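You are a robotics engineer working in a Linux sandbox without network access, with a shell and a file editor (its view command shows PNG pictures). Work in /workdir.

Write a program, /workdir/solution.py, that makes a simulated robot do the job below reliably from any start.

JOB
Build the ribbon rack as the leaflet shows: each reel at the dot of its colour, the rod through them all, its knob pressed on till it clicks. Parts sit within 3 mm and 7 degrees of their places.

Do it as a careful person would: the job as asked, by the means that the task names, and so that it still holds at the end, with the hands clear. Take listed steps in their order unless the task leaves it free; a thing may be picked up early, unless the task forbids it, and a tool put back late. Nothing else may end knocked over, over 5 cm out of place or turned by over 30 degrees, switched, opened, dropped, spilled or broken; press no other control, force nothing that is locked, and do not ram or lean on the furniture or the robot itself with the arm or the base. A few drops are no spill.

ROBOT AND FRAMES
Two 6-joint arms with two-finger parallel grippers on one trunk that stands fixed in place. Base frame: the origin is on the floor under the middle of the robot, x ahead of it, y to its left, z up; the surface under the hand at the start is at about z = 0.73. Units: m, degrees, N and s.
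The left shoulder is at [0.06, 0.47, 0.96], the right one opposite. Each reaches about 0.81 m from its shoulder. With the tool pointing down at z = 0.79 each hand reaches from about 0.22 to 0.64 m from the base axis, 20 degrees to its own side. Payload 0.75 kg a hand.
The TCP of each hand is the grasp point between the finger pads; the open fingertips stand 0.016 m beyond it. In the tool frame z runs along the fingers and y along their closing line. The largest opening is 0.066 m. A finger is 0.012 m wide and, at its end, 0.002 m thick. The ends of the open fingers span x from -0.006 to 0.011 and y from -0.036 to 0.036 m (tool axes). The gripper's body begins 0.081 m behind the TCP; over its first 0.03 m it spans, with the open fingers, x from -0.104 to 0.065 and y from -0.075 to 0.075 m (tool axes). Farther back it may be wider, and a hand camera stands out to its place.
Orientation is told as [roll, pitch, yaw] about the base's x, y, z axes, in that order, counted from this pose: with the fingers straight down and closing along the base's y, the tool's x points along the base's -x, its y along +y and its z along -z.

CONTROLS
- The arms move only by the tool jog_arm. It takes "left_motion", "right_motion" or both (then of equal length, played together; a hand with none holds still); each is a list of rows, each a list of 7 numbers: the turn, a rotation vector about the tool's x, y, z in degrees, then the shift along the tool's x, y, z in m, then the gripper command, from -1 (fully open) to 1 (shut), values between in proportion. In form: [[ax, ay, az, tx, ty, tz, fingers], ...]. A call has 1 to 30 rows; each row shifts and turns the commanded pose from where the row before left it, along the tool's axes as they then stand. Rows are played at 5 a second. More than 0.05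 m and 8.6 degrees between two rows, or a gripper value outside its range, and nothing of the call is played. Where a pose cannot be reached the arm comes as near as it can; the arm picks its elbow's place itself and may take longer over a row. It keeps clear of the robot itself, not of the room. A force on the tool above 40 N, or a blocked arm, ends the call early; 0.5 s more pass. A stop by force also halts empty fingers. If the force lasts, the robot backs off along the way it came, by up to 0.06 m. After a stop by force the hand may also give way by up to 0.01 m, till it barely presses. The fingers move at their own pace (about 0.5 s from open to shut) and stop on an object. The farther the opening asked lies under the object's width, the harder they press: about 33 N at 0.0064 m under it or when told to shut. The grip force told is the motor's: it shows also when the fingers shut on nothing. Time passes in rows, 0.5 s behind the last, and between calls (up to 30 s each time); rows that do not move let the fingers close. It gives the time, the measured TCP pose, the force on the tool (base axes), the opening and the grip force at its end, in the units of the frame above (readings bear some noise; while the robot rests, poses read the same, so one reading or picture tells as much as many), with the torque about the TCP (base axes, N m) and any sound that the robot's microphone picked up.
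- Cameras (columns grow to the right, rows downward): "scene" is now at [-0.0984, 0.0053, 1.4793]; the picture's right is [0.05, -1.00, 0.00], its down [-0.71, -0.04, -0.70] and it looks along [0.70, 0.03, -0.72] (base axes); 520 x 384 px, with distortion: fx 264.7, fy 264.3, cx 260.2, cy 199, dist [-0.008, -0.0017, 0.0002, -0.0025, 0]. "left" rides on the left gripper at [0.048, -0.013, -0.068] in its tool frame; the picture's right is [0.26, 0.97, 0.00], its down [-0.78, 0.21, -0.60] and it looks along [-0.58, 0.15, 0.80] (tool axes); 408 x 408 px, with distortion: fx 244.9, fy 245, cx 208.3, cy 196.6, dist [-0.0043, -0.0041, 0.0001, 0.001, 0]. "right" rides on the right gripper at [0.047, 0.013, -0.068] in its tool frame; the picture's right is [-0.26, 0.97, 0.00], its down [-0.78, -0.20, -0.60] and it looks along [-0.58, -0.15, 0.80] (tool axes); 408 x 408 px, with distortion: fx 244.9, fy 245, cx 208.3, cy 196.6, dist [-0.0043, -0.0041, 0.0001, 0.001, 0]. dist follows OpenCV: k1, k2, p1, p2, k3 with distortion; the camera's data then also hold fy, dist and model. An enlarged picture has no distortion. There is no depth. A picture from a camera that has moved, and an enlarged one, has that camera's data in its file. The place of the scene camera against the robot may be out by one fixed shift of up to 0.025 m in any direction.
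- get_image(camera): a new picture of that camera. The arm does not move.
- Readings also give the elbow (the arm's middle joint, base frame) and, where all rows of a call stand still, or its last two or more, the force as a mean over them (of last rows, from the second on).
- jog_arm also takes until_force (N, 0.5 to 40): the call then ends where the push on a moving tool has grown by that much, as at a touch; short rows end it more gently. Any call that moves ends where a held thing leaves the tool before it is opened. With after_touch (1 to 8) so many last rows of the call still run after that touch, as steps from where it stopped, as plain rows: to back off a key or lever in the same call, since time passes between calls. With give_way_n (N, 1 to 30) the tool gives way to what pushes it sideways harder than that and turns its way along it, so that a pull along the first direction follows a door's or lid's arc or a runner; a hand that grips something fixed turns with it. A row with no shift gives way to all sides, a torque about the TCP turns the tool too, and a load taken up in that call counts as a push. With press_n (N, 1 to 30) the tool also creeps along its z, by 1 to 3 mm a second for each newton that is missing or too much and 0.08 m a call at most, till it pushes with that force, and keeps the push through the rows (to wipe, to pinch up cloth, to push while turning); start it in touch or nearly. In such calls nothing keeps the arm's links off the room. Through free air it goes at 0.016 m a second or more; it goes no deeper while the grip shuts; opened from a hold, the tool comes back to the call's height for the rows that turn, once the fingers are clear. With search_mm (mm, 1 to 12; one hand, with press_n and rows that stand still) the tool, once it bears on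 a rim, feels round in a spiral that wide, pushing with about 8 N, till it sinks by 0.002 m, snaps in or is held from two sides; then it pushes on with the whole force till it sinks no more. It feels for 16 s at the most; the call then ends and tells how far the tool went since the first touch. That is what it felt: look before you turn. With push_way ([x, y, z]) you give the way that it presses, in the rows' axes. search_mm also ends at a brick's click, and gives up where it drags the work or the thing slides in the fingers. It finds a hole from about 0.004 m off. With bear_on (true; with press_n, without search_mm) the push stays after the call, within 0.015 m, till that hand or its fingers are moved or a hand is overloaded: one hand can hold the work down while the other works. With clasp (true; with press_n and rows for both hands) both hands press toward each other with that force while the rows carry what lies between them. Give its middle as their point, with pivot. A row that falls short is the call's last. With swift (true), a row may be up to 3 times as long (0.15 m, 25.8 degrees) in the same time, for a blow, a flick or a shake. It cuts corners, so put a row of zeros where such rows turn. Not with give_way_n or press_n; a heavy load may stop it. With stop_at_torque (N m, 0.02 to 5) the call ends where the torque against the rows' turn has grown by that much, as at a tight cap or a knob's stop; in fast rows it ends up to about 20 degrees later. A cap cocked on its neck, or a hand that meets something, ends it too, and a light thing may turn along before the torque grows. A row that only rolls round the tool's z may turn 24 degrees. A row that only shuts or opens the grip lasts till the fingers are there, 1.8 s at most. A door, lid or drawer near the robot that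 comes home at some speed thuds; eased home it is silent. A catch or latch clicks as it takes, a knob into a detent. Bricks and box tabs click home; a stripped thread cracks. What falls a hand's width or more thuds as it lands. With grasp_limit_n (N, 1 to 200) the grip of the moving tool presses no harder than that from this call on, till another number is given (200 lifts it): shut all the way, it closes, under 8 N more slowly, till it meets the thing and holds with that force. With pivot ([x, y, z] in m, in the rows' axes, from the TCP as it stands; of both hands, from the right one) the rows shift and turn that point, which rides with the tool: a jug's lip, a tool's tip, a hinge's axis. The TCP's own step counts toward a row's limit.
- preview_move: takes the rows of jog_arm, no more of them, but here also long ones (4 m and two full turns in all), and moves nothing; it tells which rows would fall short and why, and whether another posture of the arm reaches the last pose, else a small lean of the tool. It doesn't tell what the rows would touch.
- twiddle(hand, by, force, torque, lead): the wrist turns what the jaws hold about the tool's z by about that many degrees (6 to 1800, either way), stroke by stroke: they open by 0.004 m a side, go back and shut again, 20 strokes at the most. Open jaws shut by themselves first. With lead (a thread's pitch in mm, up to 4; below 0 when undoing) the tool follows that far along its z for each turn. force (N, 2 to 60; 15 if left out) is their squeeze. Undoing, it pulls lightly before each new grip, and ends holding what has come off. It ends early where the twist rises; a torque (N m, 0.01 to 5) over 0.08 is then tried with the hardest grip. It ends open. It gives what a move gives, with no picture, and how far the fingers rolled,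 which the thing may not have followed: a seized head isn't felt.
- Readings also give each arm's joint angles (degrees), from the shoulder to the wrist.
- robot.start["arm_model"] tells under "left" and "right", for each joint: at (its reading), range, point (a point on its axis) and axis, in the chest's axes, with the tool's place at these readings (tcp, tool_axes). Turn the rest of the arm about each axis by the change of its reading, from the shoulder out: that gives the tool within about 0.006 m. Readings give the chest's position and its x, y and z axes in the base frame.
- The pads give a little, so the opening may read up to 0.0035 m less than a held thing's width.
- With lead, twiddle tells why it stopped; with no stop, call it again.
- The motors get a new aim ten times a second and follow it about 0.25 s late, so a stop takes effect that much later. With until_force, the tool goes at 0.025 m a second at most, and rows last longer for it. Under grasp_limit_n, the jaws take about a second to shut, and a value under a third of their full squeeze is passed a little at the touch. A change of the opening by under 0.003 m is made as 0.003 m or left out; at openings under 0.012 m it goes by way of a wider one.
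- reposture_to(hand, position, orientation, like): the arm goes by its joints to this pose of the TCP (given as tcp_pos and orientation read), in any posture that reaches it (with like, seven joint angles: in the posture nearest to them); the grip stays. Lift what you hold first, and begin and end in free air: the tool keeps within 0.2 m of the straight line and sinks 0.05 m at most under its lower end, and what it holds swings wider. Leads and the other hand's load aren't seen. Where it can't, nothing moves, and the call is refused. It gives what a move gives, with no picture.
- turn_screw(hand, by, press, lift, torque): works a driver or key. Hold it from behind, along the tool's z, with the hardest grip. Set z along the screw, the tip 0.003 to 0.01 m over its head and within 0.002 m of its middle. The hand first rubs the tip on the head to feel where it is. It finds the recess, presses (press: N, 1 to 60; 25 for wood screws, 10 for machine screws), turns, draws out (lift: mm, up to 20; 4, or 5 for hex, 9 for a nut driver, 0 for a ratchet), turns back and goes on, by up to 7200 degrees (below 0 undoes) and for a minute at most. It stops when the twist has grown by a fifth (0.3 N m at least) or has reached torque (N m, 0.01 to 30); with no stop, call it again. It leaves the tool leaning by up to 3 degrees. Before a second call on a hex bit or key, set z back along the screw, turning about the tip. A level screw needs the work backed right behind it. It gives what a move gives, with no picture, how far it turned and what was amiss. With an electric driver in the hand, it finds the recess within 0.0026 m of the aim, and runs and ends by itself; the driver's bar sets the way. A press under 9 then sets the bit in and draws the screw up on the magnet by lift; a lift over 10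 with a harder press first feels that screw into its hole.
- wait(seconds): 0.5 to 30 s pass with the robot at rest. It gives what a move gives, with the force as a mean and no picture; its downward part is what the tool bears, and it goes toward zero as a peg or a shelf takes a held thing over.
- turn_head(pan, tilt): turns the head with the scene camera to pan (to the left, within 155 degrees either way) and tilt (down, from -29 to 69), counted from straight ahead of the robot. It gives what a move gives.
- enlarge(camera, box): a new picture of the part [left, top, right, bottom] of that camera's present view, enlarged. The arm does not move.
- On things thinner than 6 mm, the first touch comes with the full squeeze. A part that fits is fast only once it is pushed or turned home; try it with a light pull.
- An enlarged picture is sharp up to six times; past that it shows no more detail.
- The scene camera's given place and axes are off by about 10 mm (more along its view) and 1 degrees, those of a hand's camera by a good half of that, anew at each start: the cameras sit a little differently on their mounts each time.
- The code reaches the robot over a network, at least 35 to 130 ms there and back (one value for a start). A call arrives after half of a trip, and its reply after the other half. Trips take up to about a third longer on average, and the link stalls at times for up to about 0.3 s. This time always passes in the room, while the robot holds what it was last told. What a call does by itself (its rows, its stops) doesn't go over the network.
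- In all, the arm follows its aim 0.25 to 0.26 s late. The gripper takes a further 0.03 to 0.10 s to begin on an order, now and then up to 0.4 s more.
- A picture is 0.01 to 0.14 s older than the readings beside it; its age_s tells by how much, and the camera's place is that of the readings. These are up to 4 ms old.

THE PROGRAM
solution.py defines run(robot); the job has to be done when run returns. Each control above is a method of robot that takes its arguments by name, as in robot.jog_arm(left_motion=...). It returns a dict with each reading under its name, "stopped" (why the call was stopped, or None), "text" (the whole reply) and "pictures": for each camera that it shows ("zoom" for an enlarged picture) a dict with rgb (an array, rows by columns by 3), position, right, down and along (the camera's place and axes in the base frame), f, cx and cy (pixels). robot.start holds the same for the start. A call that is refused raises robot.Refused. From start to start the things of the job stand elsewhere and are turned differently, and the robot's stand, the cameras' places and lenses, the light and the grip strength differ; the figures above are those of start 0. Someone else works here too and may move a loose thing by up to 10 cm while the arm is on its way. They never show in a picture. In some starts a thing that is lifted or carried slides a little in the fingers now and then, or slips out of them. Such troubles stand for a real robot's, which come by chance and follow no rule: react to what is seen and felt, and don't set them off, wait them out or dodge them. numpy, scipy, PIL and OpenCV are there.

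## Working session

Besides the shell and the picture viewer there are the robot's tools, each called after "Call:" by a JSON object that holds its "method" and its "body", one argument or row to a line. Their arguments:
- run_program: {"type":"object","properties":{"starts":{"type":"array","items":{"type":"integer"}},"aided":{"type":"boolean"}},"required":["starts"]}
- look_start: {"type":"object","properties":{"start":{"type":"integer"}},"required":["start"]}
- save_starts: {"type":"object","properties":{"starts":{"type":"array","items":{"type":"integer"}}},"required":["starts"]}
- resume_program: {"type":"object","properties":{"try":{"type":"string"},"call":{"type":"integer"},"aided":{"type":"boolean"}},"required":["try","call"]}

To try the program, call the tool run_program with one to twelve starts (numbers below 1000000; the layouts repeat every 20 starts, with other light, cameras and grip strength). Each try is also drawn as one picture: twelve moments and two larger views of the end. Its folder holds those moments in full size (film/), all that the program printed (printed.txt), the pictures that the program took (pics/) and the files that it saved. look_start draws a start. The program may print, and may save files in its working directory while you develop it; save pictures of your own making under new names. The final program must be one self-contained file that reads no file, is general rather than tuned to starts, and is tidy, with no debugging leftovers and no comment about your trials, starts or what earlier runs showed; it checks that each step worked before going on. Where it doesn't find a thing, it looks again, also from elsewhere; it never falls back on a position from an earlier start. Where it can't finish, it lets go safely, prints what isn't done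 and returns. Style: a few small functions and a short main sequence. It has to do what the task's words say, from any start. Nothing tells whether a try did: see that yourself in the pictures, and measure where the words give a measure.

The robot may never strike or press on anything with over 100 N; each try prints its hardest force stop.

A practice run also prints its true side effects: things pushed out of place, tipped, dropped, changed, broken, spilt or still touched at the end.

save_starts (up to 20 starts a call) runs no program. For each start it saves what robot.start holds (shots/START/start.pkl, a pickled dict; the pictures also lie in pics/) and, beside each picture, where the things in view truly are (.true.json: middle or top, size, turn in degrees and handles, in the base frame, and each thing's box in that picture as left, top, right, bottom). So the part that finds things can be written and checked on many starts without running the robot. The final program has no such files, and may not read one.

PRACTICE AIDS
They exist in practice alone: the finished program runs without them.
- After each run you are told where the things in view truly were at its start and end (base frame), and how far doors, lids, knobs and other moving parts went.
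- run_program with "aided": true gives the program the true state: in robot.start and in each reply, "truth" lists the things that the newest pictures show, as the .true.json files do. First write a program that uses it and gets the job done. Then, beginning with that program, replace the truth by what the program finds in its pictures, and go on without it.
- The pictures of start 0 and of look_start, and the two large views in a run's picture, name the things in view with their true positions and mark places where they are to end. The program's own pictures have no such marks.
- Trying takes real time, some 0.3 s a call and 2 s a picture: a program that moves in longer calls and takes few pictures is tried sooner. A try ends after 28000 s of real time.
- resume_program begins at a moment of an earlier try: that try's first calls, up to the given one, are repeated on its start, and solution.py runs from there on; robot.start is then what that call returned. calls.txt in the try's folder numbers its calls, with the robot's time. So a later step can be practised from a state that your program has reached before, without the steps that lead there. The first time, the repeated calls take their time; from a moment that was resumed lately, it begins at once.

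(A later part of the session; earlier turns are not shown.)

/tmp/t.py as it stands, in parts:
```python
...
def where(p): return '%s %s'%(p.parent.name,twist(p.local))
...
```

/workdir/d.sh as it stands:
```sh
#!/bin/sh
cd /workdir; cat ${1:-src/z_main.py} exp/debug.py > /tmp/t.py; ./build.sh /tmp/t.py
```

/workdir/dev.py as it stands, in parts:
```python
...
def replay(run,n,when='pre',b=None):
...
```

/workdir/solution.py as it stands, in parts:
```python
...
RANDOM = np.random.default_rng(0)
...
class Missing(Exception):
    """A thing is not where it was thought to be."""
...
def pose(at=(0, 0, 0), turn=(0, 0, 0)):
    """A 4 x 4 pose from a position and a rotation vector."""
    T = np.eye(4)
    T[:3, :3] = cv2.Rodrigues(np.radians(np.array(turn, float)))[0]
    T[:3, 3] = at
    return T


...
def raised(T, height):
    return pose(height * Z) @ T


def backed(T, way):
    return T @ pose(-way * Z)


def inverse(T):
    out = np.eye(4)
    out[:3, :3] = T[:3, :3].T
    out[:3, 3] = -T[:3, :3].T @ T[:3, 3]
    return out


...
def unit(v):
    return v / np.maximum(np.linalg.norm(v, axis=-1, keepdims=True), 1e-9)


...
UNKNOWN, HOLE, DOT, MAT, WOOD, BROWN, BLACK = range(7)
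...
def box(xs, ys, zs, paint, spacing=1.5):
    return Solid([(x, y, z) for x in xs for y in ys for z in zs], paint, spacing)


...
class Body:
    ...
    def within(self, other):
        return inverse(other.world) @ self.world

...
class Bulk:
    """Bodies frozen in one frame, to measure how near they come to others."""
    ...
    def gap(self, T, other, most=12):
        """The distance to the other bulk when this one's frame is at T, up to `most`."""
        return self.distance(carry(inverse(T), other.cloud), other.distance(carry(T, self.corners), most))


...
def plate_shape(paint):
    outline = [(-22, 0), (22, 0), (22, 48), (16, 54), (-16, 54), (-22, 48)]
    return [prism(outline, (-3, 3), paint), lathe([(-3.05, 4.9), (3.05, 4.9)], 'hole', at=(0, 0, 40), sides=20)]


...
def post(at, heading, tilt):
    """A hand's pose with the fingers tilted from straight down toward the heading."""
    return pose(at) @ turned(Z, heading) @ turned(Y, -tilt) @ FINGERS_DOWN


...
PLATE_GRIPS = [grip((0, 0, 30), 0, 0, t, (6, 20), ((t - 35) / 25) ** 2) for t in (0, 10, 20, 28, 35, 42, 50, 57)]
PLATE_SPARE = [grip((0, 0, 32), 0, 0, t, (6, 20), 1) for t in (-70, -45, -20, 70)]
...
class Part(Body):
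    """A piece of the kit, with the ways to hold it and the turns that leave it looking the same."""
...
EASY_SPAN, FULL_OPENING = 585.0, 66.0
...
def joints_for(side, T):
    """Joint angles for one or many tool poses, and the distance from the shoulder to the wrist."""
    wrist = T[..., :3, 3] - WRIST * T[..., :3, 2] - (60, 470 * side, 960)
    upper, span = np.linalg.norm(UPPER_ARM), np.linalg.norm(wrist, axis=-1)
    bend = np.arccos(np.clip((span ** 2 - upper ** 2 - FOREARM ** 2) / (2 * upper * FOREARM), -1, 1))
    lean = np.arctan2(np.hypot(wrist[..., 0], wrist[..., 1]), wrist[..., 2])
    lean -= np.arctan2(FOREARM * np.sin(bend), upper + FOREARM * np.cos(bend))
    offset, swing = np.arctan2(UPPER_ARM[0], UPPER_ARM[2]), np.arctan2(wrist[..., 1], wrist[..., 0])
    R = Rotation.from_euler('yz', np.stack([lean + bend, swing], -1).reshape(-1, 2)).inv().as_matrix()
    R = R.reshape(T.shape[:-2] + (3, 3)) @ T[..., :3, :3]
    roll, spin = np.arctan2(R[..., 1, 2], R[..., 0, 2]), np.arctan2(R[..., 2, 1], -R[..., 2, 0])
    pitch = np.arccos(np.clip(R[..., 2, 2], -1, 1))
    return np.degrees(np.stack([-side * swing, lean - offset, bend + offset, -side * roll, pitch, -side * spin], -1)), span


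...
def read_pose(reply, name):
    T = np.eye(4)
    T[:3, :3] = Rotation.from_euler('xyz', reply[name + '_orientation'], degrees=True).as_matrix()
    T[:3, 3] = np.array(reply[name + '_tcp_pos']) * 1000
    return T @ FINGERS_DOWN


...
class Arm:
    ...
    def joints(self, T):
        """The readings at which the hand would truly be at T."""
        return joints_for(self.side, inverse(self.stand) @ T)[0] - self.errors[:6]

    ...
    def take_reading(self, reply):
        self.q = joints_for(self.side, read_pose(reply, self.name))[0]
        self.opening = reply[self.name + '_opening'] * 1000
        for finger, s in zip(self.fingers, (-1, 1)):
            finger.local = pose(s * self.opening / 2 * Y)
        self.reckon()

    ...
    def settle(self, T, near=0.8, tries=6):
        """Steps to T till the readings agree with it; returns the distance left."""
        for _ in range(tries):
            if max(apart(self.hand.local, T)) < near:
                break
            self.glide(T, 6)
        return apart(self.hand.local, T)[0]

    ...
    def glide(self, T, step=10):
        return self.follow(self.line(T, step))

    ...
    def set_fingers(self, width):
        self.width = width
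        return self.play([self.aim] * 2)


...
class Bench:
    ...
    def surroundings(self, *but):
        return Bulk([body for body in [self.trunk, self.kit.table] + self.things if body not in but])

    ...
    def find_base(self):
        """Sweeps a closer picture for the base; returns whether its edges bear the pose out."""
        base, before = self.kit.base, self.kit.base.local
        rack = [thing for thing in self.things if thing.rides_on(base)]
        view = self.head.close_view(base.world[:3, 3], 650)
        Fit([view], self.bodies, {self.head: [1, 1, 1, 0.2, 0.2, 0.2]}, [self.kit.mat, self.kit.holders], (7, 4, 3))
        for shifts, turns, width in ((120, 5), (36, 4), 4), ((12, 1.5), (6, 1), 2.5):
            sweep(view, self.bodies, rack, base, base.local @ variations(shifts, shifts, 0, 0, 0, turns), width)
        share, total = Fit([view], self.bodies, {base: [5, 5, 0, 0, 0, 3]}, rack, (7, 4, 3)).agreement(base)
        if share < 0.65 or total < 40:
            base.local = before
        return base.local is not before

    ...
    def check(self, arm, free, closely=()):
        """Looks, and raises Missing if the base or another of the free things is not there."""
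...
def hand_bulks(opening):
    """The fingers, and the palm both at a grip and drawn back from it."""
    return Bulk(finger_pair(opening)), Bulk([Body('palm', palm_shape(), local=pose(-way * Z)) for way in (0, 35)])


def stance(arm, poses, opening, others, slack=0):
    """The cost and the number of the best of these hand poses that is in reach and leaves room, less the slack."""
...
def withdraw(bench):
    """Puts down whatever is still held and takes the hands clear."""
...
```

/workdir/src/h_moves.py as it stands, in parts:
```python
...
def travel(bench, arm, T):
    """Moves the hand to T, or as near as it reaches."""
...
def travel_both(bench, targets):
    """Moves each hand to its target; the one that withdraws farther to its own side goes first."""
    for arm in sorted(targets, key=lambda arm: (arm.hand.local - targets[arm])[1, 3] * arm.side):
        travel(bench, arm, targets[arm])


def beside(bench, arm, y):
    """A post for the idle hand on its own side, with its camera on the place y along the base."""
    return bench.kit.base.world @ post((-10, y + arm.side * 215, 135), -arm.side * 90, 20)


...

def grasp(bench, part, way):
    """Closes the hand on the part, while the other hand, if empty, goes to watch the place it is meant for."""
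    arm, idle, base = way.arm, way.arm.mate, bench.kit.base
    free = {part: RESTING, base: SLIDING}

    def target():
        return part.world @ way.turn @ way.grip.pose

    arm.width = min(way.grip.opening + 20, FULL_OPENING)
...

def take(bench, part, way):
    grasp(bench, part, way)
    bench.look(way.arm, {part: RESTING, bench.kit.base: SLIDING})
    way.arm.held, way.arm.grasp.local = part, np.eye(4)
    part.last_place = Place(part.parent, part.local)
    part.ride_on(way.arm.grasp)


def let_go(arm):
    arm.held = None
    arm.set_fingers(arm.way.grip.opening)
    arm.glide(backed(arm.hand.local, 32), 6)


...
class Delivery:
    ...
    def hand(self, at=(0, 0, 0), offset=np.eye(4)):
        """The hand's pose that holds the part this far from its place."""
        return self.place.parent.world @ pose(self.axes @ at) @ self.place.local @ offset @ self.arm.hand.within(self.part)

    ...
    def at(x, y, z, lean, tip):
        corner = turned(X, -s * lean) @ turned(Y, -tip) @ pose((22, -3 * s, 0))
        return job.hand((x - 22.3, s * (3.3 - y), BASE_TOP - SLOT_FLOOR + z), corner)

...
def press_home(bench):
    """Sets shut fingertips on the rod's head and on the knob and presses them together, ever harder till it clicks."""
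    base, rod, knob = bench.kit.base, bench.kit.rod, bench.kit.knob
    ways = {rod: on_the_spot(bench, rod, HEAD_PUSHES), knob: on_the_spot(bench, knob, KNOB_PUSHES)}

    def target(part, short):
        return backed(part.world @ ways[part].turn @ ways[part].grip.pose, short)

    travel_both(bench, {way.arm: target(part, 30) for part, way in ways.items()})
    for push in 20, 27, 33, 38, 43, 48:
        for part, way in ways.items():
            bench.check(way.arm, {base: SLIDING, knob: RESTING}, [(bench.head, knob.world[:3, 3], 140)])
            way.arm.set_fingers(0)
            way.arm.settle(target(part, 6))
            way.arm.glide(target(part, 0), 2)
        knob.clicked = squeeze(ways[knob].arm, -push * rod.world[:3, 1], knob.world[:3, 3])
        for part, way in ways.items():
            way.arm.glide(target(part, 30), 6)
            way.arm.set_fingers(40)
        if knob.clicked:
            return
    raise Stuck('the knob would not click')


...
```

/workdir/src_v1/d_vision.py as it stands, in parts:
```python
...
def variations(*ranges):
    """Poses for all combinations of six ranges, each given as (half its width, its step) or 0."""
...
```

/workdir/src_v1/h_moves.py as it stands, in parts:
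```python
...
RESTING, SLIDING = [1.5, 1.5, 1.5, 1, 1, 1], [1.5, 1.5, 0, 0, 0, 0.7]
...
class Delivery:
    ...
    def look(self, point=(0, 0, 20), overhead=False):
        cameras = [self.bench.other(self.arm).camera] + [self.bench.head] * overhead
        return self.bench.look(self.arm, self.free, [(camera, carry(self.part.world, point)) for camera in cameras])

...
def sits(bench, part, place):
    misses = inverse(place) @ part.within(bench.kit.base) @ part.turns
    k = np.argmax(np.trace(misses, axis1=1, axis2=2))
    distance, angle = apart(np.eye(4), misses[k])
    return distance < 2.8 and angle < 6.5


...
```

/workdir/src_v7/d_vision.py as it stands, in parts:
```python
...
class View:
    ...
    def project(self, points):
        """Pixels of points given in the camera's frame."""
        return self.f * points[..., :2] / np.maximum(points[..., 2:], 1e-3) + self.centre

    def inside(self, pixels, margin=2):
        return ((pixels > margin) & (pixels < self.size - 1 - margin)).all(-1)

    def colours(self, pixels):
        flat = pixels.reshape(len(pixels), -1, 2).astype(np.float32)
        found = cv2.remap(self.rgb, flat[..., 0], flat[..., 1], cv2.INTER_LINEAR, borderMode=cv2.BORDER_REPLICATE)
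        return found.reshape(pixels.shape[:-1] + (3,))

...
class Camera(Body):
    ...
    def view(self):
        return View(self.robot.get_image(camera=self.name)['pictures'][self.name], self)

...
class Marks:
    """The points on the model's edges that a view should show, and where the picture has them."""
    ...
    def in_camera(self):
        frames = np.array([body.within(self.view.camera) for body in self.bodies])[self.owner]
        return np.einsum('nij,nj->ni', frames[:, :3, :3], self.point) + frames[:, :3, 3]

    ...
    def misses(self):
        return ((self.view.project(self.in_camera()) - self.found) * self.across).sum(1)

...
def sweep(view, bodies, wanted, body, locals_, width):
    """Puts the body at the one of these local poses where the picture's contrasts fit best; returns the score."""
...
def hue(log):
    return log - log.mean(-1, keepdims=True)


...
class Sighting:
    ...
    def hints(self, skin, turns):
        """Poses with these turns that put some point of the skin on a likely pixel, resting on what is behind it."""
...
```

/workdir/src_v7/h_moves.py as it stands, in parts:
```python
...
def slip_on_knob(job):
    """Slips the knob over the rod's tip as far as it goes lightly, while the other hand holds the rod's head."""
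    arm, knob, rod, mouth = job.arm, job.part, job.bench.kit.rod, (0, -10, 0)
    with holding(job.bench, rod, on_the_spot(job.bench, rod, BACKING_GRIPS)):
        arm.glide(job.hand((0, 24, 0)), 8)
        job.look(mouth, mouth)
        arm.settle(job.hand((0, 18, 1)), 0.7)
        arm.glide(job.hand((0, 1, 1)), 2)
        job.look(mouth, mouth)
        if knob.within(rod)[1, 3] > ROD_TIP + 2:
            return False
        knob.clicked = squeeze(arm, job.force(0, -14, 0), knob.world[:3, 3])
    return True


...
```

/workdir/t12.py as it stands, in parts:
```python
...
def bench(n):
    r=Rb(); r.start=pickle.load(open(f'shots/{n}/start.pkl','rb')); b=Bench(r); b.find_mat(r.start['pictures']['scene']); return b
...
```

```bash
cd /workdir; cat src/d_vision.py; python3 -m pyflakes solution.py 2>&1 | head; awk '{ if (length($0)>130) c++ } END {print c" long lines"}' solution.py; awk '{ if (length($0)>120) c++ } END {print c" >120"}' solution.py
```

```text
# ---------------------------------------------------------------- fitting the shapes to pictures

class View:
    """One picture, freed of distortion, and the camera body that took it."""

    def __init__(self, picture, camera):
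        self.camera = camera
        self.f, self.centre = picture['f'], np.array([picture['cx'], picture['cy']])
        rgb = np.ascontiguousarray(picture['rgb'])
        if 'dist' in picture:
            lens = np.array([[self.f, 0, self.centre[0]], [0, picture['fy'], self.centre[1]], [0, 0, 1]])
            ideal = lens.copy()
            ideal[1, 1] = self.f
            maps = cv2.initUndistortRectifyMap(lens, np.array(picture['dist'], float), None, ideal,
                                               rgb.shape[1::-1], cv2.CV_32FC1)
            rgb = cv2.remap(rgb, *maps, cv2.INTER_CUBIC, borderMode=cv2.BORDER_REPLICATE)
        self.rgb = rgb.astype(np.float32)
        self.size = np.array(rgb.shape[1::-1])

    def project(self, points):
        """Pixels of points given in the camera's frame."""
        return self.f * points[..., :2] / np.maximum(points[..., 2:], 1e-3) + self.centre

    def inside(self, pixels, margin=2):
        return ((pixels > margin) & (pixels < self.size - 1 - margin)).all(-1)

    def colours(self, pixels):
        flat = pixels.reshape(len(pixels), -1, 2).astype(np.float32)
        found = cv2.remap(self.rgb, flat[..., 0], flat[..., 1], cv2.INTER_LINEAR, borderMode=cv2.BORDER_REPLICATE)
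        return found.reshape(pixels.shape[:-1] + (3,))

    def cast(self, bodies, pixels):
        return cast(bodies, self.camera.world, np.c_[(pixels - self.centre) / self.f, np.ones(len(pixels))])


class Camera(Body):
    """One of the robot's cameras; `carrier` is the pose that the readings give for what it rides on."""

    def __init__(self, robot, name, parent=None, carrier=np.eye(4)):
        picture = robot.get_image(camera=name)['pictures'][name]
        axes = Rotation.from_matrix(np.c_[picture['right'], picture['down'], picture['along']])
        given = pose(np.array(picture['position']) * 1000, axes.as_rotvec(degrees=True))
        super().__init__(name, (), parent, inverse(carrier) @ given)
        self.robot, self.given, self.first = robot, self.local, View(picture, self)

    def view(self):
        return View(self.robot.get_image(camera=self.name)['pictures'][self.name], self)

    def close_view(self, point, width):
        """An enlarged picture of about this width round a point of the world."""
        point = carry(inverse(self.world), point)
        size = int(np.clip(width * self.first.f / np.linalg.norm(point), 70, 380))
        left, top = (int(c) for c in np.clip(self.first.project(point) - size / 2, 0, self.first.size - size))
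        reply = self.robot.enlarge(camera=self.name, box=[left, top, left + size, top + size])
        return View(reply['pictures']['zoom'], self)


class Marks:
    """The points on the model's edges that a view should show, and where the picture has them."""

    def __init__(self, view, bodies, wanted, gap=4):
        self.view, self.bodies = view, bodies
        rows = np.vstack([self.candidates(n, body, gap) for n, body in enumerate(bodies) if body in wanted])
        owner, point, pixel, across, distance, line = (rows[:, 0].astype(int), rows[:, 1:4], rows[:, 4:6],
                                                      rows[:, 6:8], rows[:, 8], rows[:, 9] > 0)
        probes = pixel + across * np.array([0, -0.5, 0.5, -2.2, 2.2])[:, None, None]
        depth, paint, normal, _ = (a.reshape((5, len(rows)) + a.shape[1:])
                                   for a in view.cast(bodies, probes.reshape(-1, 2)))
        seen = (depth[:3].max(0) > distance - 0.6) & (depth[0] > distance - 0.6)
        steady = (paint[1] == paint[3]) & (paint[2] == paint[4]) & (paint[1:3] != UNKNOWN).all(0)
        crease = (paint[1] == paint[2]) & ((normal[1] * normal[2]).sum(1) < 0.8)
        shows = np.where(line, (paint == MAT).all(0), (paint[1] != paint[2]) | crease)
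        keep = seen & steady & shows
        self.owner, self.point, self.across, self.line = owner[keep], point[keep], across[keep], line[keep]
        self.sides = paint[1:3, keep]
        self.plain = ~self.line & (crease[keep] | np.isin(self.sides, (HOLE, DOT)).any(0))

    def candidates(self, number, body, gap):
        T = body.within(self.view.camera)
        sight = inverse(T)[:3, 3] - body.edges[:, :3]
        first, second = body.edges[:, 6:9], body.edges[:, 9:12]
        faces = (first * sight).sum(1) > 0, (second * sight).sum(1) > 0
        bend = (first * second).sum(1)
        edges = body.edges[(faces[0] != faces[1]) | (faces[0] & faces[1] & ((bend < 0.8) | (bend > 0.9999)))]
        at = carry(T, edges[:, :3])
        pixel = self.view.project(at)
        along = self.view.project(at + edges[:, 3:6] @ T[:3, :3].T * 0.1) - pixel
        across = unit(along[:, ::-1] * (1, -1))
        long_enough = np.linalg.norm(along, axis=1) * at[:, 2] / self.view.f > 0.025
        rows = np.c_[np.full(len(at), number), edges[:, :3], pixel, across, np.linalg.norm(at, axis=1),
                     (edges[:, 6:9] * edges[:, 9:12]).sum(1) > 0.9999]
        rows = rows[self.view.inside(pixel, 4) & (at[:, 2] > 15) & long_enough]
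        cell = np.floor(rows[:, 4:6] / (gap * (1 + rows[:, 9:10]))) @ (1, 4096)
        return rows[np.unique(cell * 64 + np.floor(np.abs(rows[:, 6]) * 3), return_index=True)[1]]

    def in_camera(self):
        frames = np.array([body.within(self.view.camera) for body in self.bodies])[self.owner]
        return np.einsum('nij,nj->ni', frames[:, :3, :3], self.point) + frames[:, :3, 3]

    def way(self):
        """The change of colour expected across each edge; brightness counts little, since shade alters it."""
        expected = PAINT_LOGS[self.sides[1]] - PAINT_LOGS[self.sides[0]]
        return unit(expected - 0.75 * expected.mean(1, keepdims=True))

    def search(self, reach):
        """Looks up to `reach` pixels to both sides of each point for an edge of the expected colours."""
        pixel = self.view.project(self.in_camera())
        steps = np.arange(-2 * reach - 6, 2 * reach + 7) / 2
        line = pixel[:, None] + steps[:, None] * self.across[:, None]
        along = self.across[:, None, ::-1] * (1, -1)
        rgb = sum(self.view.colours(line + k * along) for k in (-1.2, 0, 1.2)) / 3
        log = np.log(rgb + 25)
        before, after = (log[:, 1:-11] + log[:, 3:-9]) / 2, (log[:, 9:-3] + log[:, 11:-1]) / 2
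        way, change = self.way(), after - before
        score = np.einsum('nsc,nc->ns', change, way)
        score -= 0.5 * np.linalg.norm(hue(change) - hue(way)[:, None] * score[..., None], axis=2)
        slope = np.abs(np.einsum('nsc,nc->ns', rgb[:, 7:-5] - rgb[:, 5:-7], unit(
            change[np.arange(len(score)), score.argmax(1)])))
        plain_slope = np.linalg.norm(rgb[:, 7:-5] - rgb[:, 5:-7], axis=2)
        browner = np.where(self.sides[1] == BROWN, 1, -1)[:, None] * (change @ (0.5, -1, 0.5))
        alike = np.isin(self.sides, (WOOD, BROWN)).all(0) & ~self.plain
        score = np.where(alike[:, None], 1.5 * browner + 0.25 * np.abs(change.mean(2)), score)
        ridge = (log[:, 6:-6] - np.maximum(before, after)).mean(2) * 6
        score = np.where(self.plain[:, None], np.linalg.norm(log[:, 8:-4] - log[:, 4:-8], axis=2) * 0.6, score)
        score = np.where(self.line[:, None], ridge, score)
        slope = np.where(self.plain[:, None], plain_slope, slope)
        slope = np.where(self.line[:, None], (2 * log[:, 6:-6] - before - after).mean(2), slope)
        steps = steps[6:-6]
        rows = np.arange(len(score))
        best = (score * (1 - 0.3 * (steps / reach) ** 2)).argmax(1)
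        strength = score[rows, best]
        close = np.abs(np.arange(len(steps)) - best[:, None]) <= 3
        peak = np.where(close, slope, -np.inf).argmax(1)
        inner = np.clip(peak, 1, len(steps) - 2)
        a, b, c = (slope[rows, inner + k] for k in (-1, 0, 1))
        shift = steps[inner] + 0.5 * np.clip((a - c) / np.minimum(2 * (a - 2 * b + c), -1e-6), -1, 1)
        self.found = pixel + shift[:, None] * self.across
        self.weight = np.clip((strength - 0.06) / 0.15, 0, 1) * (peak == inner)
        self.weight *= np.where(self.plain, 0.4 * (reach <= 4), 1) * self.view.inside(self.found)

    def misses(self):
        return ((self.view.project(self.in_camera()) - self.found) * self.across).sum(1)

    def slopes(self, free):
        """How each miss changes as each free body shifts and turns in its own frame."""
        at = self.in_camera()
        pull = np.c_[self.across, -(self.across * at[:, :2]).sum(1) / at[:, 2]] * self.view.f / at[:, 2:]
        blocks = []
        for body in free:
            T = body.within(self.view.camera)
            sign = np.array([b.rides_on(body) for b in self.bodies])[self.owner] * 1.0
            sign -= self.view.camera.rides_on(body)
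            blocks.append(sign[:, None] * np.c_[pull @ T[:3, :3],
                                                np.radians(np.cross(at - T[:3, 3], pull) @ T[:3, :3])])
        return np.hstack(blocks)


def sweep(view, bodies, wanted, body, locals_, width):
    """Puts the body at the one of these local poses where the picture's contrasts fit best; returns the score."""
    marks = Marks(view, bodies, wanted, max(5, width))
    use = ~marks.plain & ~marks.line
    if use.sum() < 8:
        return 0.0
    use = np.flatnonzero(use)[::use.sum() // 400 + 1]
    at, across, way = marks.in_camera()[use], marks.across[use], marks.way()[use]
    T = body.parent.within(view.camera) if body.parent else inverse(view.camera.world)
    moves = T @ locals_ @ inverse(T @ body.local)
    if view.camera.rides_on(body):
        moves = np.linalg.inv(moves)
    log = cv2.GaussianBlur(np.log(view.rgb + 25), (0, 0), width * 0.6)
    scores = []
    for chunk in np.array_split(moves, len(moves) // 500 + 1):
        pixel = view.project(at @ chunk[:, :3, :3].transpose(0, 2, 1) + chunk[:, None, :3, 3])
        after, before = (cv2.remap(log, (pixel + s * width * across).astype(np.float32), None, cv2.INTER_LINEAR)
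                         for s in (1, -1))
        scores.append((np.tanh(((after - before) * way).sum(2) / 0.35) * view.inside(pixel, width)).mean(1))
    scores = np.concatenate(scores)
    body.local = np.array(locals_[scores.argmax()])
    return scores.max()


def hue(log):
    return log - log.mean(-1, keepdims=True)


def unlikeness(difference):
    """The size of a difference of log colours: brightness counts least, and green against purple, which light hardly alters, most."""
    return np.linalg.norm(difference @ np.array([(0.2, 0.2, 0.2), (0.9, 0, -0.9), (1.1, -2.2, 1.1)]).T, axis=-1)


class Fit:
    """Moves the free bodies, each within its given spread, till the model's edges lie on the pictures'."""

    def __init__(self, views, bodies, free, wanted=None, reaches=(12, 7, 4, 3)):
        self.free = list(free)
        start = [body.local.copy() for body in free]
        firmness = 1 / np.maximum(np.concatenate(list(free.values())), 1e-3) ** 2
        for reach in reaches:
            self.marks = [Marks(view, bodies, wanted or bodies, 6 if reach > 4 else 4) for view in views]
            self.marks = [m for m in self.marks if len(m.owner)]
            for m in self.marks:
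                m.search(reach)
            for scale in np.array([0.6, 0.35, 0.2, 0.15]) * reach:
                matrix = np.diag(firmness)
                vector = firmness * np.concatenate([twist(inverse(s) @ b.local) for s, b in zip(start, free)])
                for m in self.marks:
                    miss, slopes = m.misses(), m.slopes(self.free)
                    weight = m.weight / (1 + (miss / scale) ** 2) ** 2 / max(1, scale) ** 2
                    matrix += slopes.T @ (slopes * weight[:, None])
                    vector += slopes.T @ (miss * weight)
                for body, step in zip(free, -np.linalg.solve(matrix, vector).reshape(-1, 6)):
                    body.local = body.local @ pose(step[:3], step[3:])
        self.covariance = np.linalg.inv(matrix)

    def agreement(self, *bodies, faint=False):
        """The share of these bodies' edge points, with or without the faint ones, that the pictures bear out, and their number."""
        good = total = 0
        for m in self.marks:
            mine = np.isin(m.owner, [n for n, b in enumerate(m.bodies) if b in bodies or not bodies]) & (faint | ~m.plain)
            good += (mine & (m.weight > 0.3 - 0.2 * m.plain) & (np.abs(m.misses()) < 1.2)).sum()
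            total += mine.sum()
        return good / max(total, 1), total

    def denies(self, body):
        """Whether the pictures should show the body, and don't."""
        share, total = self.agreement(body)
        return share * total < 0.4 * total - 5


class Sighting:
    """A picture's colours set against those that the model expects, kept as they were when it was taken."""

    def __init__(self, view, bodies):
        self.view, self.back = view, inverse(view.camera.world)
        log = np.log(cv2.GaussianBlur(view.rgb, (0, 0), 0.7)[::2, ::2] + 25)
        pixels = 2.0 * np.argwhere(np.ones(log.shape[:2]))[:, ::-1]
        depth, paint, normal, solid = (a.reshape(log.shape[:2] + a.shape[1:]) for a in view.cast(bodies, pixels))
        self.depth, self.solid = depth, solid
        tints = [np.median(log[paint == p] - PAINT_LOGS[p], 0) for p in (MAT, WOOD) if (paint == p).sum() > 200]
        untinted = log[:, :, None] - hue(np.mean(tints or [np.zeros(3)], 0))
        self.unlike = np.min([unlikeness(untinted - np.log((np.exp(PAINT_LOGS) - 25) * light + 25))
                              for light in (0.45, 0.7, 1.1)], 0)
        usual = np.minimum(np.take_along_axis(self.unlike, paint[..., None], 2), 0.55)
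        faces, face = np.unique(solid * 4096 + (normal @ (900, 130, 20)).round().astype(int), return_inverse=True)
        face = face.reshape(solid.shape)
        typical = np.stack([median(log[..., c], face, np.arange(len(faces))) for c in range(3)], -1)[face]
        foreign = np.minimum(np.minimum(usual, self.unlike[..., [BLACK]]), unlikeness(log - typical)[..., None] + 0.05)
        border = cv2.morphologyEx(paint.astype(np.uint8), cv2.MORPH_GRADIENT, np.ones((3, 3)))
        known = (paint > DOT) & (paint != BLACK) & (border == 0)
        self.evidence = np.clip((foreign - self.unlike) / 0.15, 0, 1) + np.clip((usual - self.unlike) / 0.4, -0.5, 0)
        self.evidence *= known[..., None]

    def support(self, skin, poses):
        """How well the picture bears out a part, given by points of its skin, at each of these poses."""
        T = (self.back @ poses).astype(np.float32)
        turns = T[:, :3, :3].transpose(0, 2, 1)
        at = skin[:, :3] @ turns + T[:, None, :3, 3]
        distance = np.linalg.norm(at, axis=2)
        facing = np.maximum(0, -(skin[:, 3:6] @ turns * at).sum(2) / distance)
        pixel = self.view.project(at)
        column, row = np.moveaxis(np.clip(pixel / 2 + 0.5, 0, self.view.size // 2 - 1).astype(int), 2, 0)
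        shows = self.view.inside(pixel) & (distance < self.depth[row, column] + 3)
        return (facing * shows * self.evidence[row, column, skin[:, 6].astype(int)]).mean(1) * 4

    def hints(self, skin, turns):
        """Poses with these turns that put some point of the skin on a likely pixel, resting on what is behind it."""
        likely = np.maximum(self.evidence[..., np.unique(skin[:, 6]).astype(int)].max(2), 0) * (self.depth < 1500)
        likely = (cv2.blur(likely, (3, 3)) ** 3 * likely).ravel() + 1e-9
        row, column = np.divmod(RANDOM.choice(len(likely), len(turns), p=likely / likely.sum()), self.depth.shape[1])
        eye = inverse(self.back)[:3, 3]
        rays = unit(np.c_[(2 * np.c_[column, row] - self.view.centre) / self.view.f, np.ones(len(row))]) @ self.back[:3, :3]
        points = skin[:200, :3] @ turns[:, :3, :3].transpose(0, 2, 1)
        chosen = points[np.arange(len(turns)), RANDOM.integers(200, size=len(turns))]
        height = chosen[:, 2] - points[..., 2].min(1)
        reach = np.minimum(self.depth[row, column], 1500) - height / np.maximum(-rays[:, 2], 0.2)
        poses = turns.copy()
        poses[:, :3, 3] = eye + rays * reach[:, None] - chosen
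        return poses


python3.13: No module named pyflakes
4 long lines
30 >120
```

```bash
cd /workdir && awk 'length($0)>122 {print FILENAME":"FNR": "length($0)": "$0}' src/*.py; python3 - <<'EOF'
import ast,re
s=open('solution.py').read(); t=ast.parse(s)
names=set()
for n in ast.walk(t):
    if isinstance(n,(ast.FunctionDef,ast.ClassDef)): names.add(n.name)
    if isinstance(n,ast.Name) and isinstance(n.ctx,ast.Store): names.add(n.id)
    if isinstance(n,ast.Attribute) and isinstance(n.ctx,ast.Store): names.add(n.attr)
    if isinstance(n,ast.alias): names.add(n.asname or n.name)
    if isinstance(n,ast.arg): names.add(n.arg)
print([n for n in names if len(re.findall(r'\b'+n+r'\b',s))<2])
print(sorted([(n.end_lineno-n.lineno+1,n.name) for n in ast.walk(t) if isinstance(n,ast.FunctionDef)])[-12:])
EOF
```

```text
src/c_kit.py:69: 125:     solids = [box((63.2, 127.2), (-411.8, -179.8), (0, 10), 'wood'), box((-101.8, -37.8), (-359.9, -229.9), (0, 10), 'wood')]
src/c_kit.py:104: 135: ROD_SPARE = [grip((0, y, 0), depth, 90, t, (7, 18), 2 - depth / 4) for y in (-85, -30, 30) for t in (-25, 0, 25) for depth in (2.5, 5)]
src/d_vision.py:187: 134:     """The size of a difference of log colours: brightness counts least, and green against purple, which light hardly alters, most."""
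src/d_vision.py:216: 131:         """The share of these bodies' edge points, with or without the faint ones, that the pictures bear out, and their number."""
src/d_vision.py:271: 124:         rays = unit(np.c_[(2 * np.c_[column, row] - self.view.centre) / self.view.f, np.ones(len(row))]) @ self.back[:3, :3]
src/e_arm.py:31: 123:     return np.degrees(np.stack([-side * swing, lean - offset, bend + offset, -side * roll, pitch, -side * spin], -1)), span
src/e_arm.py:114: 124:         """The pose, drawn toward the shoulder if the arm would be nearly stretched there, and within the joints' limits."""
src/f_eyes.py:32: 128:         """Sweeps the head's picture for the laid-out mat, from several heights; returns whether its edges bear the pose out."""
src/f_eyes.py:61: 132:         walls = [box((-900, 900), (-900, 900), (300, 310), 'white', 500), box((-310, -300), (-900, 900), (-900, 900), 'white', 500)]
src/f_eyes.py:94: 123:         """Sweeps for a thing that fits badly and may have slid, where it rests or in the fingers; returns the best fit."""
src/f_eyes.py:139: 124:     """The poses of a part that the sightings bear out best, from the guesses, from random hints and from their turnings."""
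src/f_eyes.py:159: 125:     seeds = np.vstack([sighting.hints(skin, yaws @ leans @ faces[RANDOM.integers(24, size=4000)]) for sighting in sightings])
src/g_plan.py:31: 123:     holds = [(arm, grip, n >= len(grips)) for arm in bench.arms if not arm.held for n, grip in enumerate([*grips, *spare])]
src/g_plan.py:57: 123:     """For each millimetre of the mat and a rim round it, the distance to the nearest other thing or to that rim's edge."""
src/g_plan.py:67: 125:     """The roomiest spots in each field of the mat where the part can rest, or from where a rail tips onto its broad side."""
src/g_plan.py:99: 127:     hand, others = Bulk(moving, arm.hand.world), Bulk([b for b in bench.bodies + [bench.trunk] if b not in moving + arm.limbs])
src/h_moves.py:39: 123:     travel_both(bench, {arm: bench.kit.mat.world @ post((x, arm.side * y, 170), -arm.side * 40, 20) for arm in bench.arms})
src/h_moves.py:123: 123:         return self.place.parent.world @ pose(self.axes @ at) @ self.place.local @ offset @ self.arm.hand.within(self.part)
src/h_moves.py:234: 128:             travel(bench, watcher, beside(bench, watcher, 30 * s) if k else job.base.world @ post((15, 10 * s, 170), 90 * s, 5))
src/h_moves.py:263: 123:     """Slips the knob over the rod's tip as far as it goes lightly, while the other hand holds the rod home by its head."""
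src/h_moves.py:390: 125:     for swing, distances, enough in (0, (170, 170), 0.6), (20, (70, 230), 0.55), (-20, (230, 70), 0.5), (0, (170, 170), 0.3):
src/h_moves.py:397: 130:             bench.look(bench.left, {}, [(camera, point, width) for camera in (bench.head, bench.left.camera, bench.right.camera)])
src/z_main.py:7: 124:     """Shows the hand's camera the fingers, at two openings and before various backgrounds, till it is known how it sits."""
['run']
[(21, 'draw_base'), (21, 'locate_part'), (21, 'regain'), (22, 'press_home'), (22, 'sweep'), (23, '__init__'), (23, 'thread_rod'), (24, 'slip_on_knob'), (24, 'work'), (27, 'likely_poses'), (35, 'search'), (37, 'grasp')]
```

```bash
cd /workdir && cp -r src src_v8 && awk 'length($0)>120 && length($0)<=122 {print FILENAME":"FNR": "length($0)": "$0}' src/*.py
```

```text
src/c_kit.py:168: 121:         self.dividers = [Part('divider', plate_shape('white'), mat, (95.2, -199.8 - 48 * k, 0), PLATE_GRIPS, PLATE_SPARE)
src/d_vision.py:219: 122:             mine = np.isin(m.owner, [n for n, b in enumerate(m.bodies) if b in bodies or not bodies]) & (faint | ~m.plain)
src/f_eyes.py:39: 121:                 sweep(view, bodies, laid_out, kit.mat, kit.mat.local @ variations(shifts, shifts, 0, 0, 0, turns), width)
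src/f_eyes.py:68: 121:             tries.append((sum(sweep(v, f + backdrop, f, camera, camera.local[None], 2) for v, f in shots), camera.local))
src/f_eyes.py:132: 122:     """How far these points, at each of these poses in the mat's frame, would lie under the mat or the table beside it."""
src/g_plan.py:32: 121:     stances = np.array([[stance(arm, place.world @ part.turns @ grip.pose, grip.opening, others, slack * (place is part))
src/z_main.py:158: 122:         print(f'Stopped: {trouble}. Not in place:', ', '.join(f'{n} x {name}' for name, n in left.items()) or 'not known')
```

```bash
cd /workdir && cat > /tmp/tidy.py <<'EOF'
def sub(p,a,b):
    p='src/'+p+'.py'; s=open(p).read(); assert s.count(a)==1,(p,a,s.count(a)); open(p,'w').write(s.replace(a,b))
sub('c_kit',"""    solids = [box((63.2, 127.2), (-411.8, -179.8), (0, 10), 'wood'), box((-101.8, -37.8), (-359.9, -229.9), (0, 10), 'wood')]
""","""    solids = [box((63.2, 127.2), (-411.8, -179.8), (0, 10), 'wood'),
              box((-101.8, -37.8), (-359.9, -229.9), (0, 10), 'wood')]
""")
sub('c_kit',"2 - depth / 4) for y in (-85, -30, 30)","2 - depth / 4)\n             for y in (-85, -30, 30)")
sub('c_kit',"""        self.dividers = [Part('divider', plate_shape('white'), mat, (95.2, -199.8 - 48 * k, 0), PLATE_GRIPS, PLATE_SPARE)
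                         for k in range(5)]""","""        self.dividers = [Part('divider', plate_shape('white'), mat, (95.2, y, 0), PLATE_GRIPS, PLATE_SPARE)
                         for y in -199.8 - 48 * np.arange(5)]""")
sub('d_vision','"""The size of a difference of log colours: brightness counts least, and green against purple, which light hardly alters, most."""',
 '"""The size of a difference of log colours; brightness counts least, green against purple most."""')
sub('d_vision','''"""The share of these bodies' edge points, with or without the faint ones, that the pictures bear out, and their number."""''',
 '''"""The share of these bodies' edge points that the pictures bear out, and how many there are in all."""''')
sub('d_vision',"""            mine = np.isin(m.owner, [n for n, b in enumerate(m.bodies) if b in bodies or not bodies]) & (faint | ~m.plain)
""","""            mine = np.isin(m.owner, [n for n, b in enumerate(m.bodies) if b in bodies or not bodies])
            mine &= faint | ~m.plain
""")
sub('d_vision',"""        rays = unit(np.c_[(2 * np.c_[column, row] - self.view.centre) / self.view.f, np.ones(len(row))]) @ self.back[:3, :3]
""","""        rays = unit(self.view.rays(2 * np.c_[column, row])) @ self.back[:3, :3]
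""")
sub('d_vision',"""    def cast(self, bodies, pixels):
        return cast(bodies, self.camera.world, np.c_[(pixels - self.centre) / self.f, np.ones(len(pixels))])
""","""    def rays(self, pixels):
        return np.c_[(pixels - self.centre) / self.f, np.ones(len(pixels))]

    def cast(self, bodies, pixels):
        return cast(bodies, self.camera.world, self.rays(pixels))
""")
s=open('src/d_vision.py').read(); a=s.index("    def search(self, reach):"); b=s.index("    def misses(self):")
s=s[:a]+'''    def edginess(self, rgb):
        """For a profile of colours across each point: how much each step is like the expected edge, and its slope."""
        log = np.log(rgb + 25)
        before, after = (log[:, 1:-11] + log[:, 3:-9]) / 2, (log[:, 9:-3] + log[:, 11:-1]) / 2
        way, change, rise = self.way(), after - before, rgb[:, 7:-5] - rgb[:, 5:-7]
        score = np.einsum('nsc,nc->ns', change, way)
        score -= 0.5 * np.linalg.norm(hue(change) - hue(way)[:, None] * score[..., None], axis=2)
        slope = np.abs(np.einsum('nsc,nc->ns', rise, unit(change[np.arange(len(score)), score.argmax(1)])))
        browner = np.where(self.sides[1] == BROWN, 1, -1)[:, None] * (change @ (0.5, -1, 0.5))
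        kinds = [self.line[:, None], self.plain[:, None], np.isin(self.sides, (WOOD, BROWN)).all(0)[:, None]]
        scores = [(log[:, 6:-6] - np.maximum(before, after)).mean(2) * 6,
                  np.linalg.norm(log[:, 8:-4] - log[:, 4:-8], axis=2) * 0.6,
                  1.5 * browner + 0.25 * np.abs(change.mean(2))]
        slopes = [(2 * log[:, 6:-6] - before - after).mean(2), np.linalg.norm(rise, axis=2), slope]
        return np.select(kinds, scores, score), np.select(kinds, slopes, slope)

    def search(self, reach):
        """Looks up to `reach` pixels to both sides of each point for an edge of the expected colours."""
        pixel = self.view.project(self.in_camera())
        steps = np.arange(-2 * reach - 6, 2 * reach + 7) / 2
        line = pixel[:, None] + steps[:, None] * self.across[:, None]
        along = self.across[:, None, ::-1] * (1, -1)
        score, slope = self.edginess(sum(self.view.colours(line + k * along) for k in (-1.2, 0, 1.2)) / 3)
        steps, rows = steps[6:-6], np.arange(len(score))
        best = (score * (1 - 0.3 * (steps / reach) ** 2)).argmax(1)
        peak = np.where(np.abs(np.arange(len(steps)) - best[:, None]) <= 3, slope, -np.inf).argmax(1)
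        inner = np.clip(peak, 1, len(steps) - 2)
        a, b, c = (slope[rows, inner + k] for k in (-1, 0, 1))
        shift = steps[inner] + 0.5 * np.clip((a - c) / np.minimum(2 * (a - 2 * b + c), -1e-6), -1, 1)
        self.found = pixel + shift[:, None] * self.across
        self.weight = np.clip((score[rows, best] - 0.06) / 0.15, 0, 1) * (peak == inner)
        self.weight *= np.where(self.plain, 0.4 * (reach <= 4), 1) * self.view.inside(self.found)

'''+s[b:]
open('src/d_vision.py','w').write(s)
sub('e_arm',"""    return np.degrees(np.stack([-side * swing, lean - offset, bend + offset, -side * roll, pitch, -side * spin], -1)), span
""","""    q = np.stack([-side * swing, lean - offset, bend + offset, -side * roll, pitch, -side * spin], -1)
    return np.degrees(q)
""")
sub('e_arm','"""Joint angles for one or many tool poses, and the distance from the shoulder to the wrist."""','"""Joint angles for one or many tool poses."""')
sub('e_arm',"joints_for(self.side, inverse(self.stand) @ T)[0]","joints_for(self.side, inverse(self.stand) @ T)")
sub('e_arm',"joints_for(self.side, read_pose(reply, self.name))[0]","joints_for(self.side, read_pose(reply, self.name))")
sub('e_arm','''"""The pose, drawn toward the shoulder if the arm would be nearly stretched there, and within the joints' limits."""''',
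 '''"""The pose, drawn toward the shoulder if the arm would be nearly stretched, and within the joints' limits."""''')
sub('f_eyes','''"""Sweeps the head's picture for the laid-out mat, from several heights; returns whether its edges bear the pose out."""''',
 '''"""Sweeps the head's picture for the laid-out mat, from several heights; returns whether it was found."""''')
sub('f_eyes','''"""Sweeps a closer picture for the base; returns whether its edges bear the pose out."""''',
 '''"""Sweeps a closer picture for the base; returns whether it was found."""''')
sub('f_eyes',"""                sweep(view, bodies, laid_out, kit.mat, kit.mat.local @ variations(shifts, shifts, 0, 0, 0, turns), width)
""","""                slides = kit.mat.local @ variations(shifts, shifts, 0, 0, 0, turns)
                sweep(view, bodies, laid_out, kit.mat, slides, width)
""")
sub('f_eyes',"""(300, 310), 'white', 500), box(""","""(300, 310), 'white', 500),
                 box(""")
sub('f_eyes',"""            tries.append((sum(sweep(v, f + backdrop, f, camera, camera.local[None], 2) for v, f in shots), camera.local))
""","""            score = sum(sweep(v, f + backdrop, f, camera, camera.local[None], 2) for v, f in shots)
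            tries.append((score, camera.local))
""")
sub('f_eyes','''"""Sweeps for a thing that fits badly and may have slid, where it rests or in the fingers; returns the best fit."""''',
 '''"""Sweeps for a thing that fits badly and may have slid, at rest or in the fingers; returns the best fit."""''')
sub('f_eyes','''"""How far these points, at each of these poses in the mat's frame, would lie under the mat or the table beside it."""''',
 '''"""How far these points, at each of these poses in the mat's frame, would lie under the mat or the table."""''')
sub('f_eyes','''"""The poses of a part that the sightings bear out best, from the guesses, from random hints and from their turnings."""''',
 '''"""The poses of a part that the sightings bear out best, from the guesses, random hints and their turnings."""''')
sub('f_eyes',"""    seeds = np.vstack([sighting.hints(skin, yaws @ leans @ faces[RANDOM.integers(24, size=4000)]) for sighting in sightings])
""","""    seeds = np.vstack([sighting.hints(skin, yaws @ leans @ faces[RANDOM.integers(24, size=4000)])
                       for sighting in sightings])
""")
sub('g_plan',"""    holds = [(arm, grip, n >= len(grips)) for arm in bench.arms if not arm.held for n, grip in enumerate([*grips, *spare])]
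    stances = np.array([[stance(arm, place.world @ part.turns @ grip.pose, grip.opening, others, slack * (place is part))
                         for arm, grip, _ in holds] for place in places])
""","""    holds = [(arm, grip, n >= len(grips))
             for arm in bench.arms if not arm.held for n, grip in enumerate([*grips, *spare])]
    stances = np.array([[stance(arm, at.world @ part.turns @ grip.pose, grip.opening, others, slack * (at is part))
                         for arm, grip, _ in holds] for at in places])
""")
sub('g_plan','''"""For each millimetre of the mat and a rim round it, the distance to the nearest other thing or to that rim's edge."""''',
 '''"""For each millimetre of the mat and a rim round it, the distance to the nearest other thing or edge."""''')
sub('g_plan','''"""The roomiest spots in each field of the mat where the part can rest, or from where a rail tips onto its broad side."""''',
 '''"""The roomiest spot in each field of the mat where the part can rest, or a rail can tip onto its broad side."""''')
sub('g_plan',"""    hand, others = Bulk(moving, arm.hand.world), Bulk([b for b in bench.bodies + [bench.trunk] if b not in moving + arm.limbs])
""","""    hand = Bulk(moving, arm.hand.world)
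    others = Bulk([body for body in bench.bodies + [bench.trunk] if body not in moving + arm.limbs])
""")
sub('h_moves',"""    travel_both(bench, {arm: bench.kit.mat.world @ post((x, arm.side * y, 170), -arm.side * 40, 20) for arm in bench.arms})
""","""    mat = bench.kit.mat.world
    travel_both(bench, {arm: mat @ post((x, arm.side * y, 170), -arm.side * 40, 20) for arm in bench.arms})
""")
sub('h_moves',"""        return self.place.parent.world @ pose(self.axes @ at) @ self.place.local @ offset @ self.arm.hand.within(self.part)
""","""        part = self.place.parent.world @ pose(self.axes @ at) @ self.place.local @ offset
        return part @ self.arm.hand.within(self.part)
""")
sub('h_moves',"""            travel(bench, watcher, beside(bench, watcher, 30 * s) if k else job.base.world @ post((15, 10 * s, 170), 90 * s, 5))
""","""            overhead = job.base.world @ post((15, 10 * s, 170), 90 * s, 5)
            travel(bench, watcher, beside(bench, watcher, 30 * s) if k else overhead)
""")
sub('h_moves','''"""Slips the knob over the rod's tip as far as it goes lightly, while the other hand holds the rod home by its head."""''',
 '''"""Slips the knob over the rod's tip as far as it goes lightly, while the other hand holds the rod's head."""''')
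sub('h_moves',"""    for swing, distances, enough in (0, (170, 170), 0.6), (20, (70, 230), 0.55), (-20, (230, 70), 0.5), (0, (170, 170), 0.3):
""","""    rounds = (0, (170, 170), 0.6), (20, (70, 230), 0.55), (-20, (230, 70), 0.5), (0, (170, 170), 0.3)
    cameras = bench.head, bench.left.camera, bench.right.camera
    for swing, distances, enough in rounds:
""")
sub('h_moves',"for camera in (bench.head, bench.left.camera, bench.right.camera)])","for camera in cameras])")
s=open('src/h_moves.py').read(); a=s.index("def grasp(bench, part, way):"); b=s.index("def take(bench, part, way):")
s=s[:a]+'''def hand_on(part, way, short=0):
    """The hand's pose at its grip on the part, or this far short of it."""
    return backed(part.world @ way.turn @ way.grip.pose, short)


def approach(bench, part, way):
    """Brings the hand over the part, while the other hand, if empty, goes to watch the place it is meant for."""
    arm, idle, base = way.arm, way.arm.mate, bench.kit.base
    arm.width = min(way.grip.opening + 20, FULL_OPENING)
    targets = {arm: raised(hand_on(part, way, 35), 30)}
    if not idle.held:
        ys = [(inverse(base.world) @ T)[1, 3] for T in (targets[arm], way.place.world)]
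        idle.width, targets[idle] = FULL_OPENING, beside(bench, idle, max(ys, key=lambda y: y * idle.side))
    travel_both(bench, targets)
    if not idle.held:
        bench.check(idle, {base: SLIDING})
    bench.check(arm, {part: RESTING, base: SLIDING})


def straddle(bench, part, way):
    """Leads the open fingers down on both sides of the part; draws back and returns False if they don't get there."""
    arm, others = way.arm, bench.surroundings()
    widths = min(way.grip.opening + 10, FULL_OPENING), way.grip.opening
    arm.width = max(widths, key=lambda width: round(hand_bulks(width)[0].gap(hand_on(part, way), others, 4)))
    for _ in range(3):
        arm.glide(hand_on(part, way, 28), 10)
        bench.check(arm, {part: RESTING, bench.kit.base: SLIDING})
        arm.settle(hand_on(part, way, 26), 1.5)
        arm.glide(hand_on(part, way, 12), 6)
        arm.settle(hand_on(part, way, 11), 2.2, 2)
        arm.glide(hand_on(part, way), 6)
        if arm.settle(hand_on(part, way), 1.2, 3) < 3.5:
            return True
    arm.setbacks.append(hand_on(part, way))
    arm.glide(hand_on(part, way, 32), 6)
    return False


def grasp(bench, part, way):
    """Closes the hand on the part; raises Missing unless something of its width is between the fingers."""
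    approach(bench, part, way)
    if not straddle(bench, part, way):
        raise Missing(part)
    way.arm.set_fingers(0)
    way.arm.way = way
    if abs(way.arm.opening - way.grip.across) > 3.5:
        let_go(way.arm)
        raise Missing(part)


'''+s[b:]
open('src/h_moves.py','w').write(s)
sub('h_moves',"""
    def target(part, short):
        return backed(part.world @ ways[part].turn @ ways[part].grip.pose, short)

    travel_both(bench, {way.arm: target(part, 30) for part, way in ways.items()})""","""    travel_both(bench, {way.arm: hand_on(part, way, 30) for part, way in ways.items()})""")
sub('h_moves',"target(part, 6)","hand_on(part, way, 6)"); sub('h_moves',"target(part, 0)","hand_on(part, way)"); sub('h_moves',"target(part, 30)","hand_on(part, way, 30)")
sub('z_main','''"""Shows the hand's camera the fingers, at two openings and before various backgrounds, till it is known how it sits."""''',
 '''"""Shows the hand's camera the fingers, at two openings and before various things, till its mount is known."""''')
sub('z_main',"""        print(f'Stopped: {trouble}. Not in place:', ', '.join(f'{n} x {name}' for name, n in left.items()) or 'not known')
    withdraw(bench)""","""        undone = ', '.join(f'{n} x {name}' for name, n in left.items()) or 'not known'
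        print(f'Stopped: {trouble}. Not in place: {undone}.')
    finally:
        withdraw(bench)""")
EOF
cp solution.py /tmp/old_solution.py; python3 /tmp/tidy.py && ./build.sh && awk 'length($0)>120' solution.py; grep -n "joints_for" *.py exp/*.py | grep -v solution.py | head; sed -n 1,40p t26.py
```

```text
t27.py:9:        qc=joints_for(s,path)[0]
t51.py:8:        x=xs[int(m[1])-1]; T=post((x,y,z),h,t)@pose(WRIST*Z); q=joints_for(1,T)[0]; L=links(1,q)
t7.py:5:    qc=np.array([joints_for(-1,o[2])[0][j] for o in st]); qr=np.array([joints_for(-1,o[3])[0][j] for o in st]); qq=np.array([o[6][[0,1,3,4,5,6]][j] for o in st])
t7.py:6:    qt=np.array([joints_for(-1,o[4])[0][j] if o[4] is not None else np.nan for o in st]); n=np.arange(len(st))
t7.py:11:        qc=np.array([joints_for(side,o[2])[0][j] for o in rr]); qr=np.array([joints_for(side,o[3])[0][j] for o in rr]); qt=np.array([joints_for(side,o[4])[0][j] for o in rr])
t8.py:4:    q=joints_for(side,R)[0]; J=jacobian(side,q); L=links(side,q)
exp/e1.py:28:            q,span=joints_for(side,T)
from dev import *
def jogs(run):
    f=open(glob.glob(f'runs/{run}*/jogs.pkl')[0],'rb'); J=[]
    while True:
        try: J.append(pickle.load(f))
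        except EOFError: return J
if __name__=='__main__':
    b,arm,free,s=replay('029',206,'post'); rail=b.kit.rails[1]
    print(twist(rail.local), twist(arm.hand.within(rail)))
    for j in jogs('029'):
        if 905<=j['c']<=917:
            for n,a in j['arms'].items():
                T=arm.tool(a['q']); print(j['c'],j['who'][2:5],len(a['rows']),'tip in rail',carry(inverse(rail.world)@T,(2.8,0,16)),'yaxis',(inverse(rail.world)@T)[:3,1],'open',a['opening'],'lag',a['rows'][-1]-a['q'],a['force'])
    print(a['q'])
```

```bash
cd /workdir && cat > t67.py <<'EOF'
from t26 import *
import importlib.util
sp=importlib.util.spec_from_file_location('old','/tmp/old_solution.py'); old=importlib.util.module_from_spec(sp); sp.loader.exec_module(old)
for n in (20,90,170,200):
    b,arm,free,s=replay('055_start214',n,'post')
    v=arm.camera.view()
    for reach in (12,4):
        m=Marks(v,b.bodies,b.things); m.search(reach); f,w=m.found.copy(),m.weight.copy()
        old.Marks.search(m,reach); print(n,len(f),np.abs(f-m.found).max(),np.abs(w-m.weight).max())
EOF
python3 t67.py; ./d.sh
```

```text
20 793 0.0 0.0
20 793 0.0 0.0
90 725 0.0 0.0
90 725 0.0 0.0
170 557 0.0 0.0
170 557 0.0 0.0Traceback (most recent call last):
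  File "/workdir/t67.py", line 5, in <module>
    b,arm,free,s=replay('055_start214',n,'post')
                 ~~~~~~^^^^^^^^^^^^^^^^^^^^^^^^^
  File "/workdir/dev.py", line 55, in replay
    s=states(run)[n]; b=b or Bench(Fake()); E=every(b); old=len(E)!=len(s['pre'])
      ~~~~~~~~~~~^^^
KeyError: 200
```

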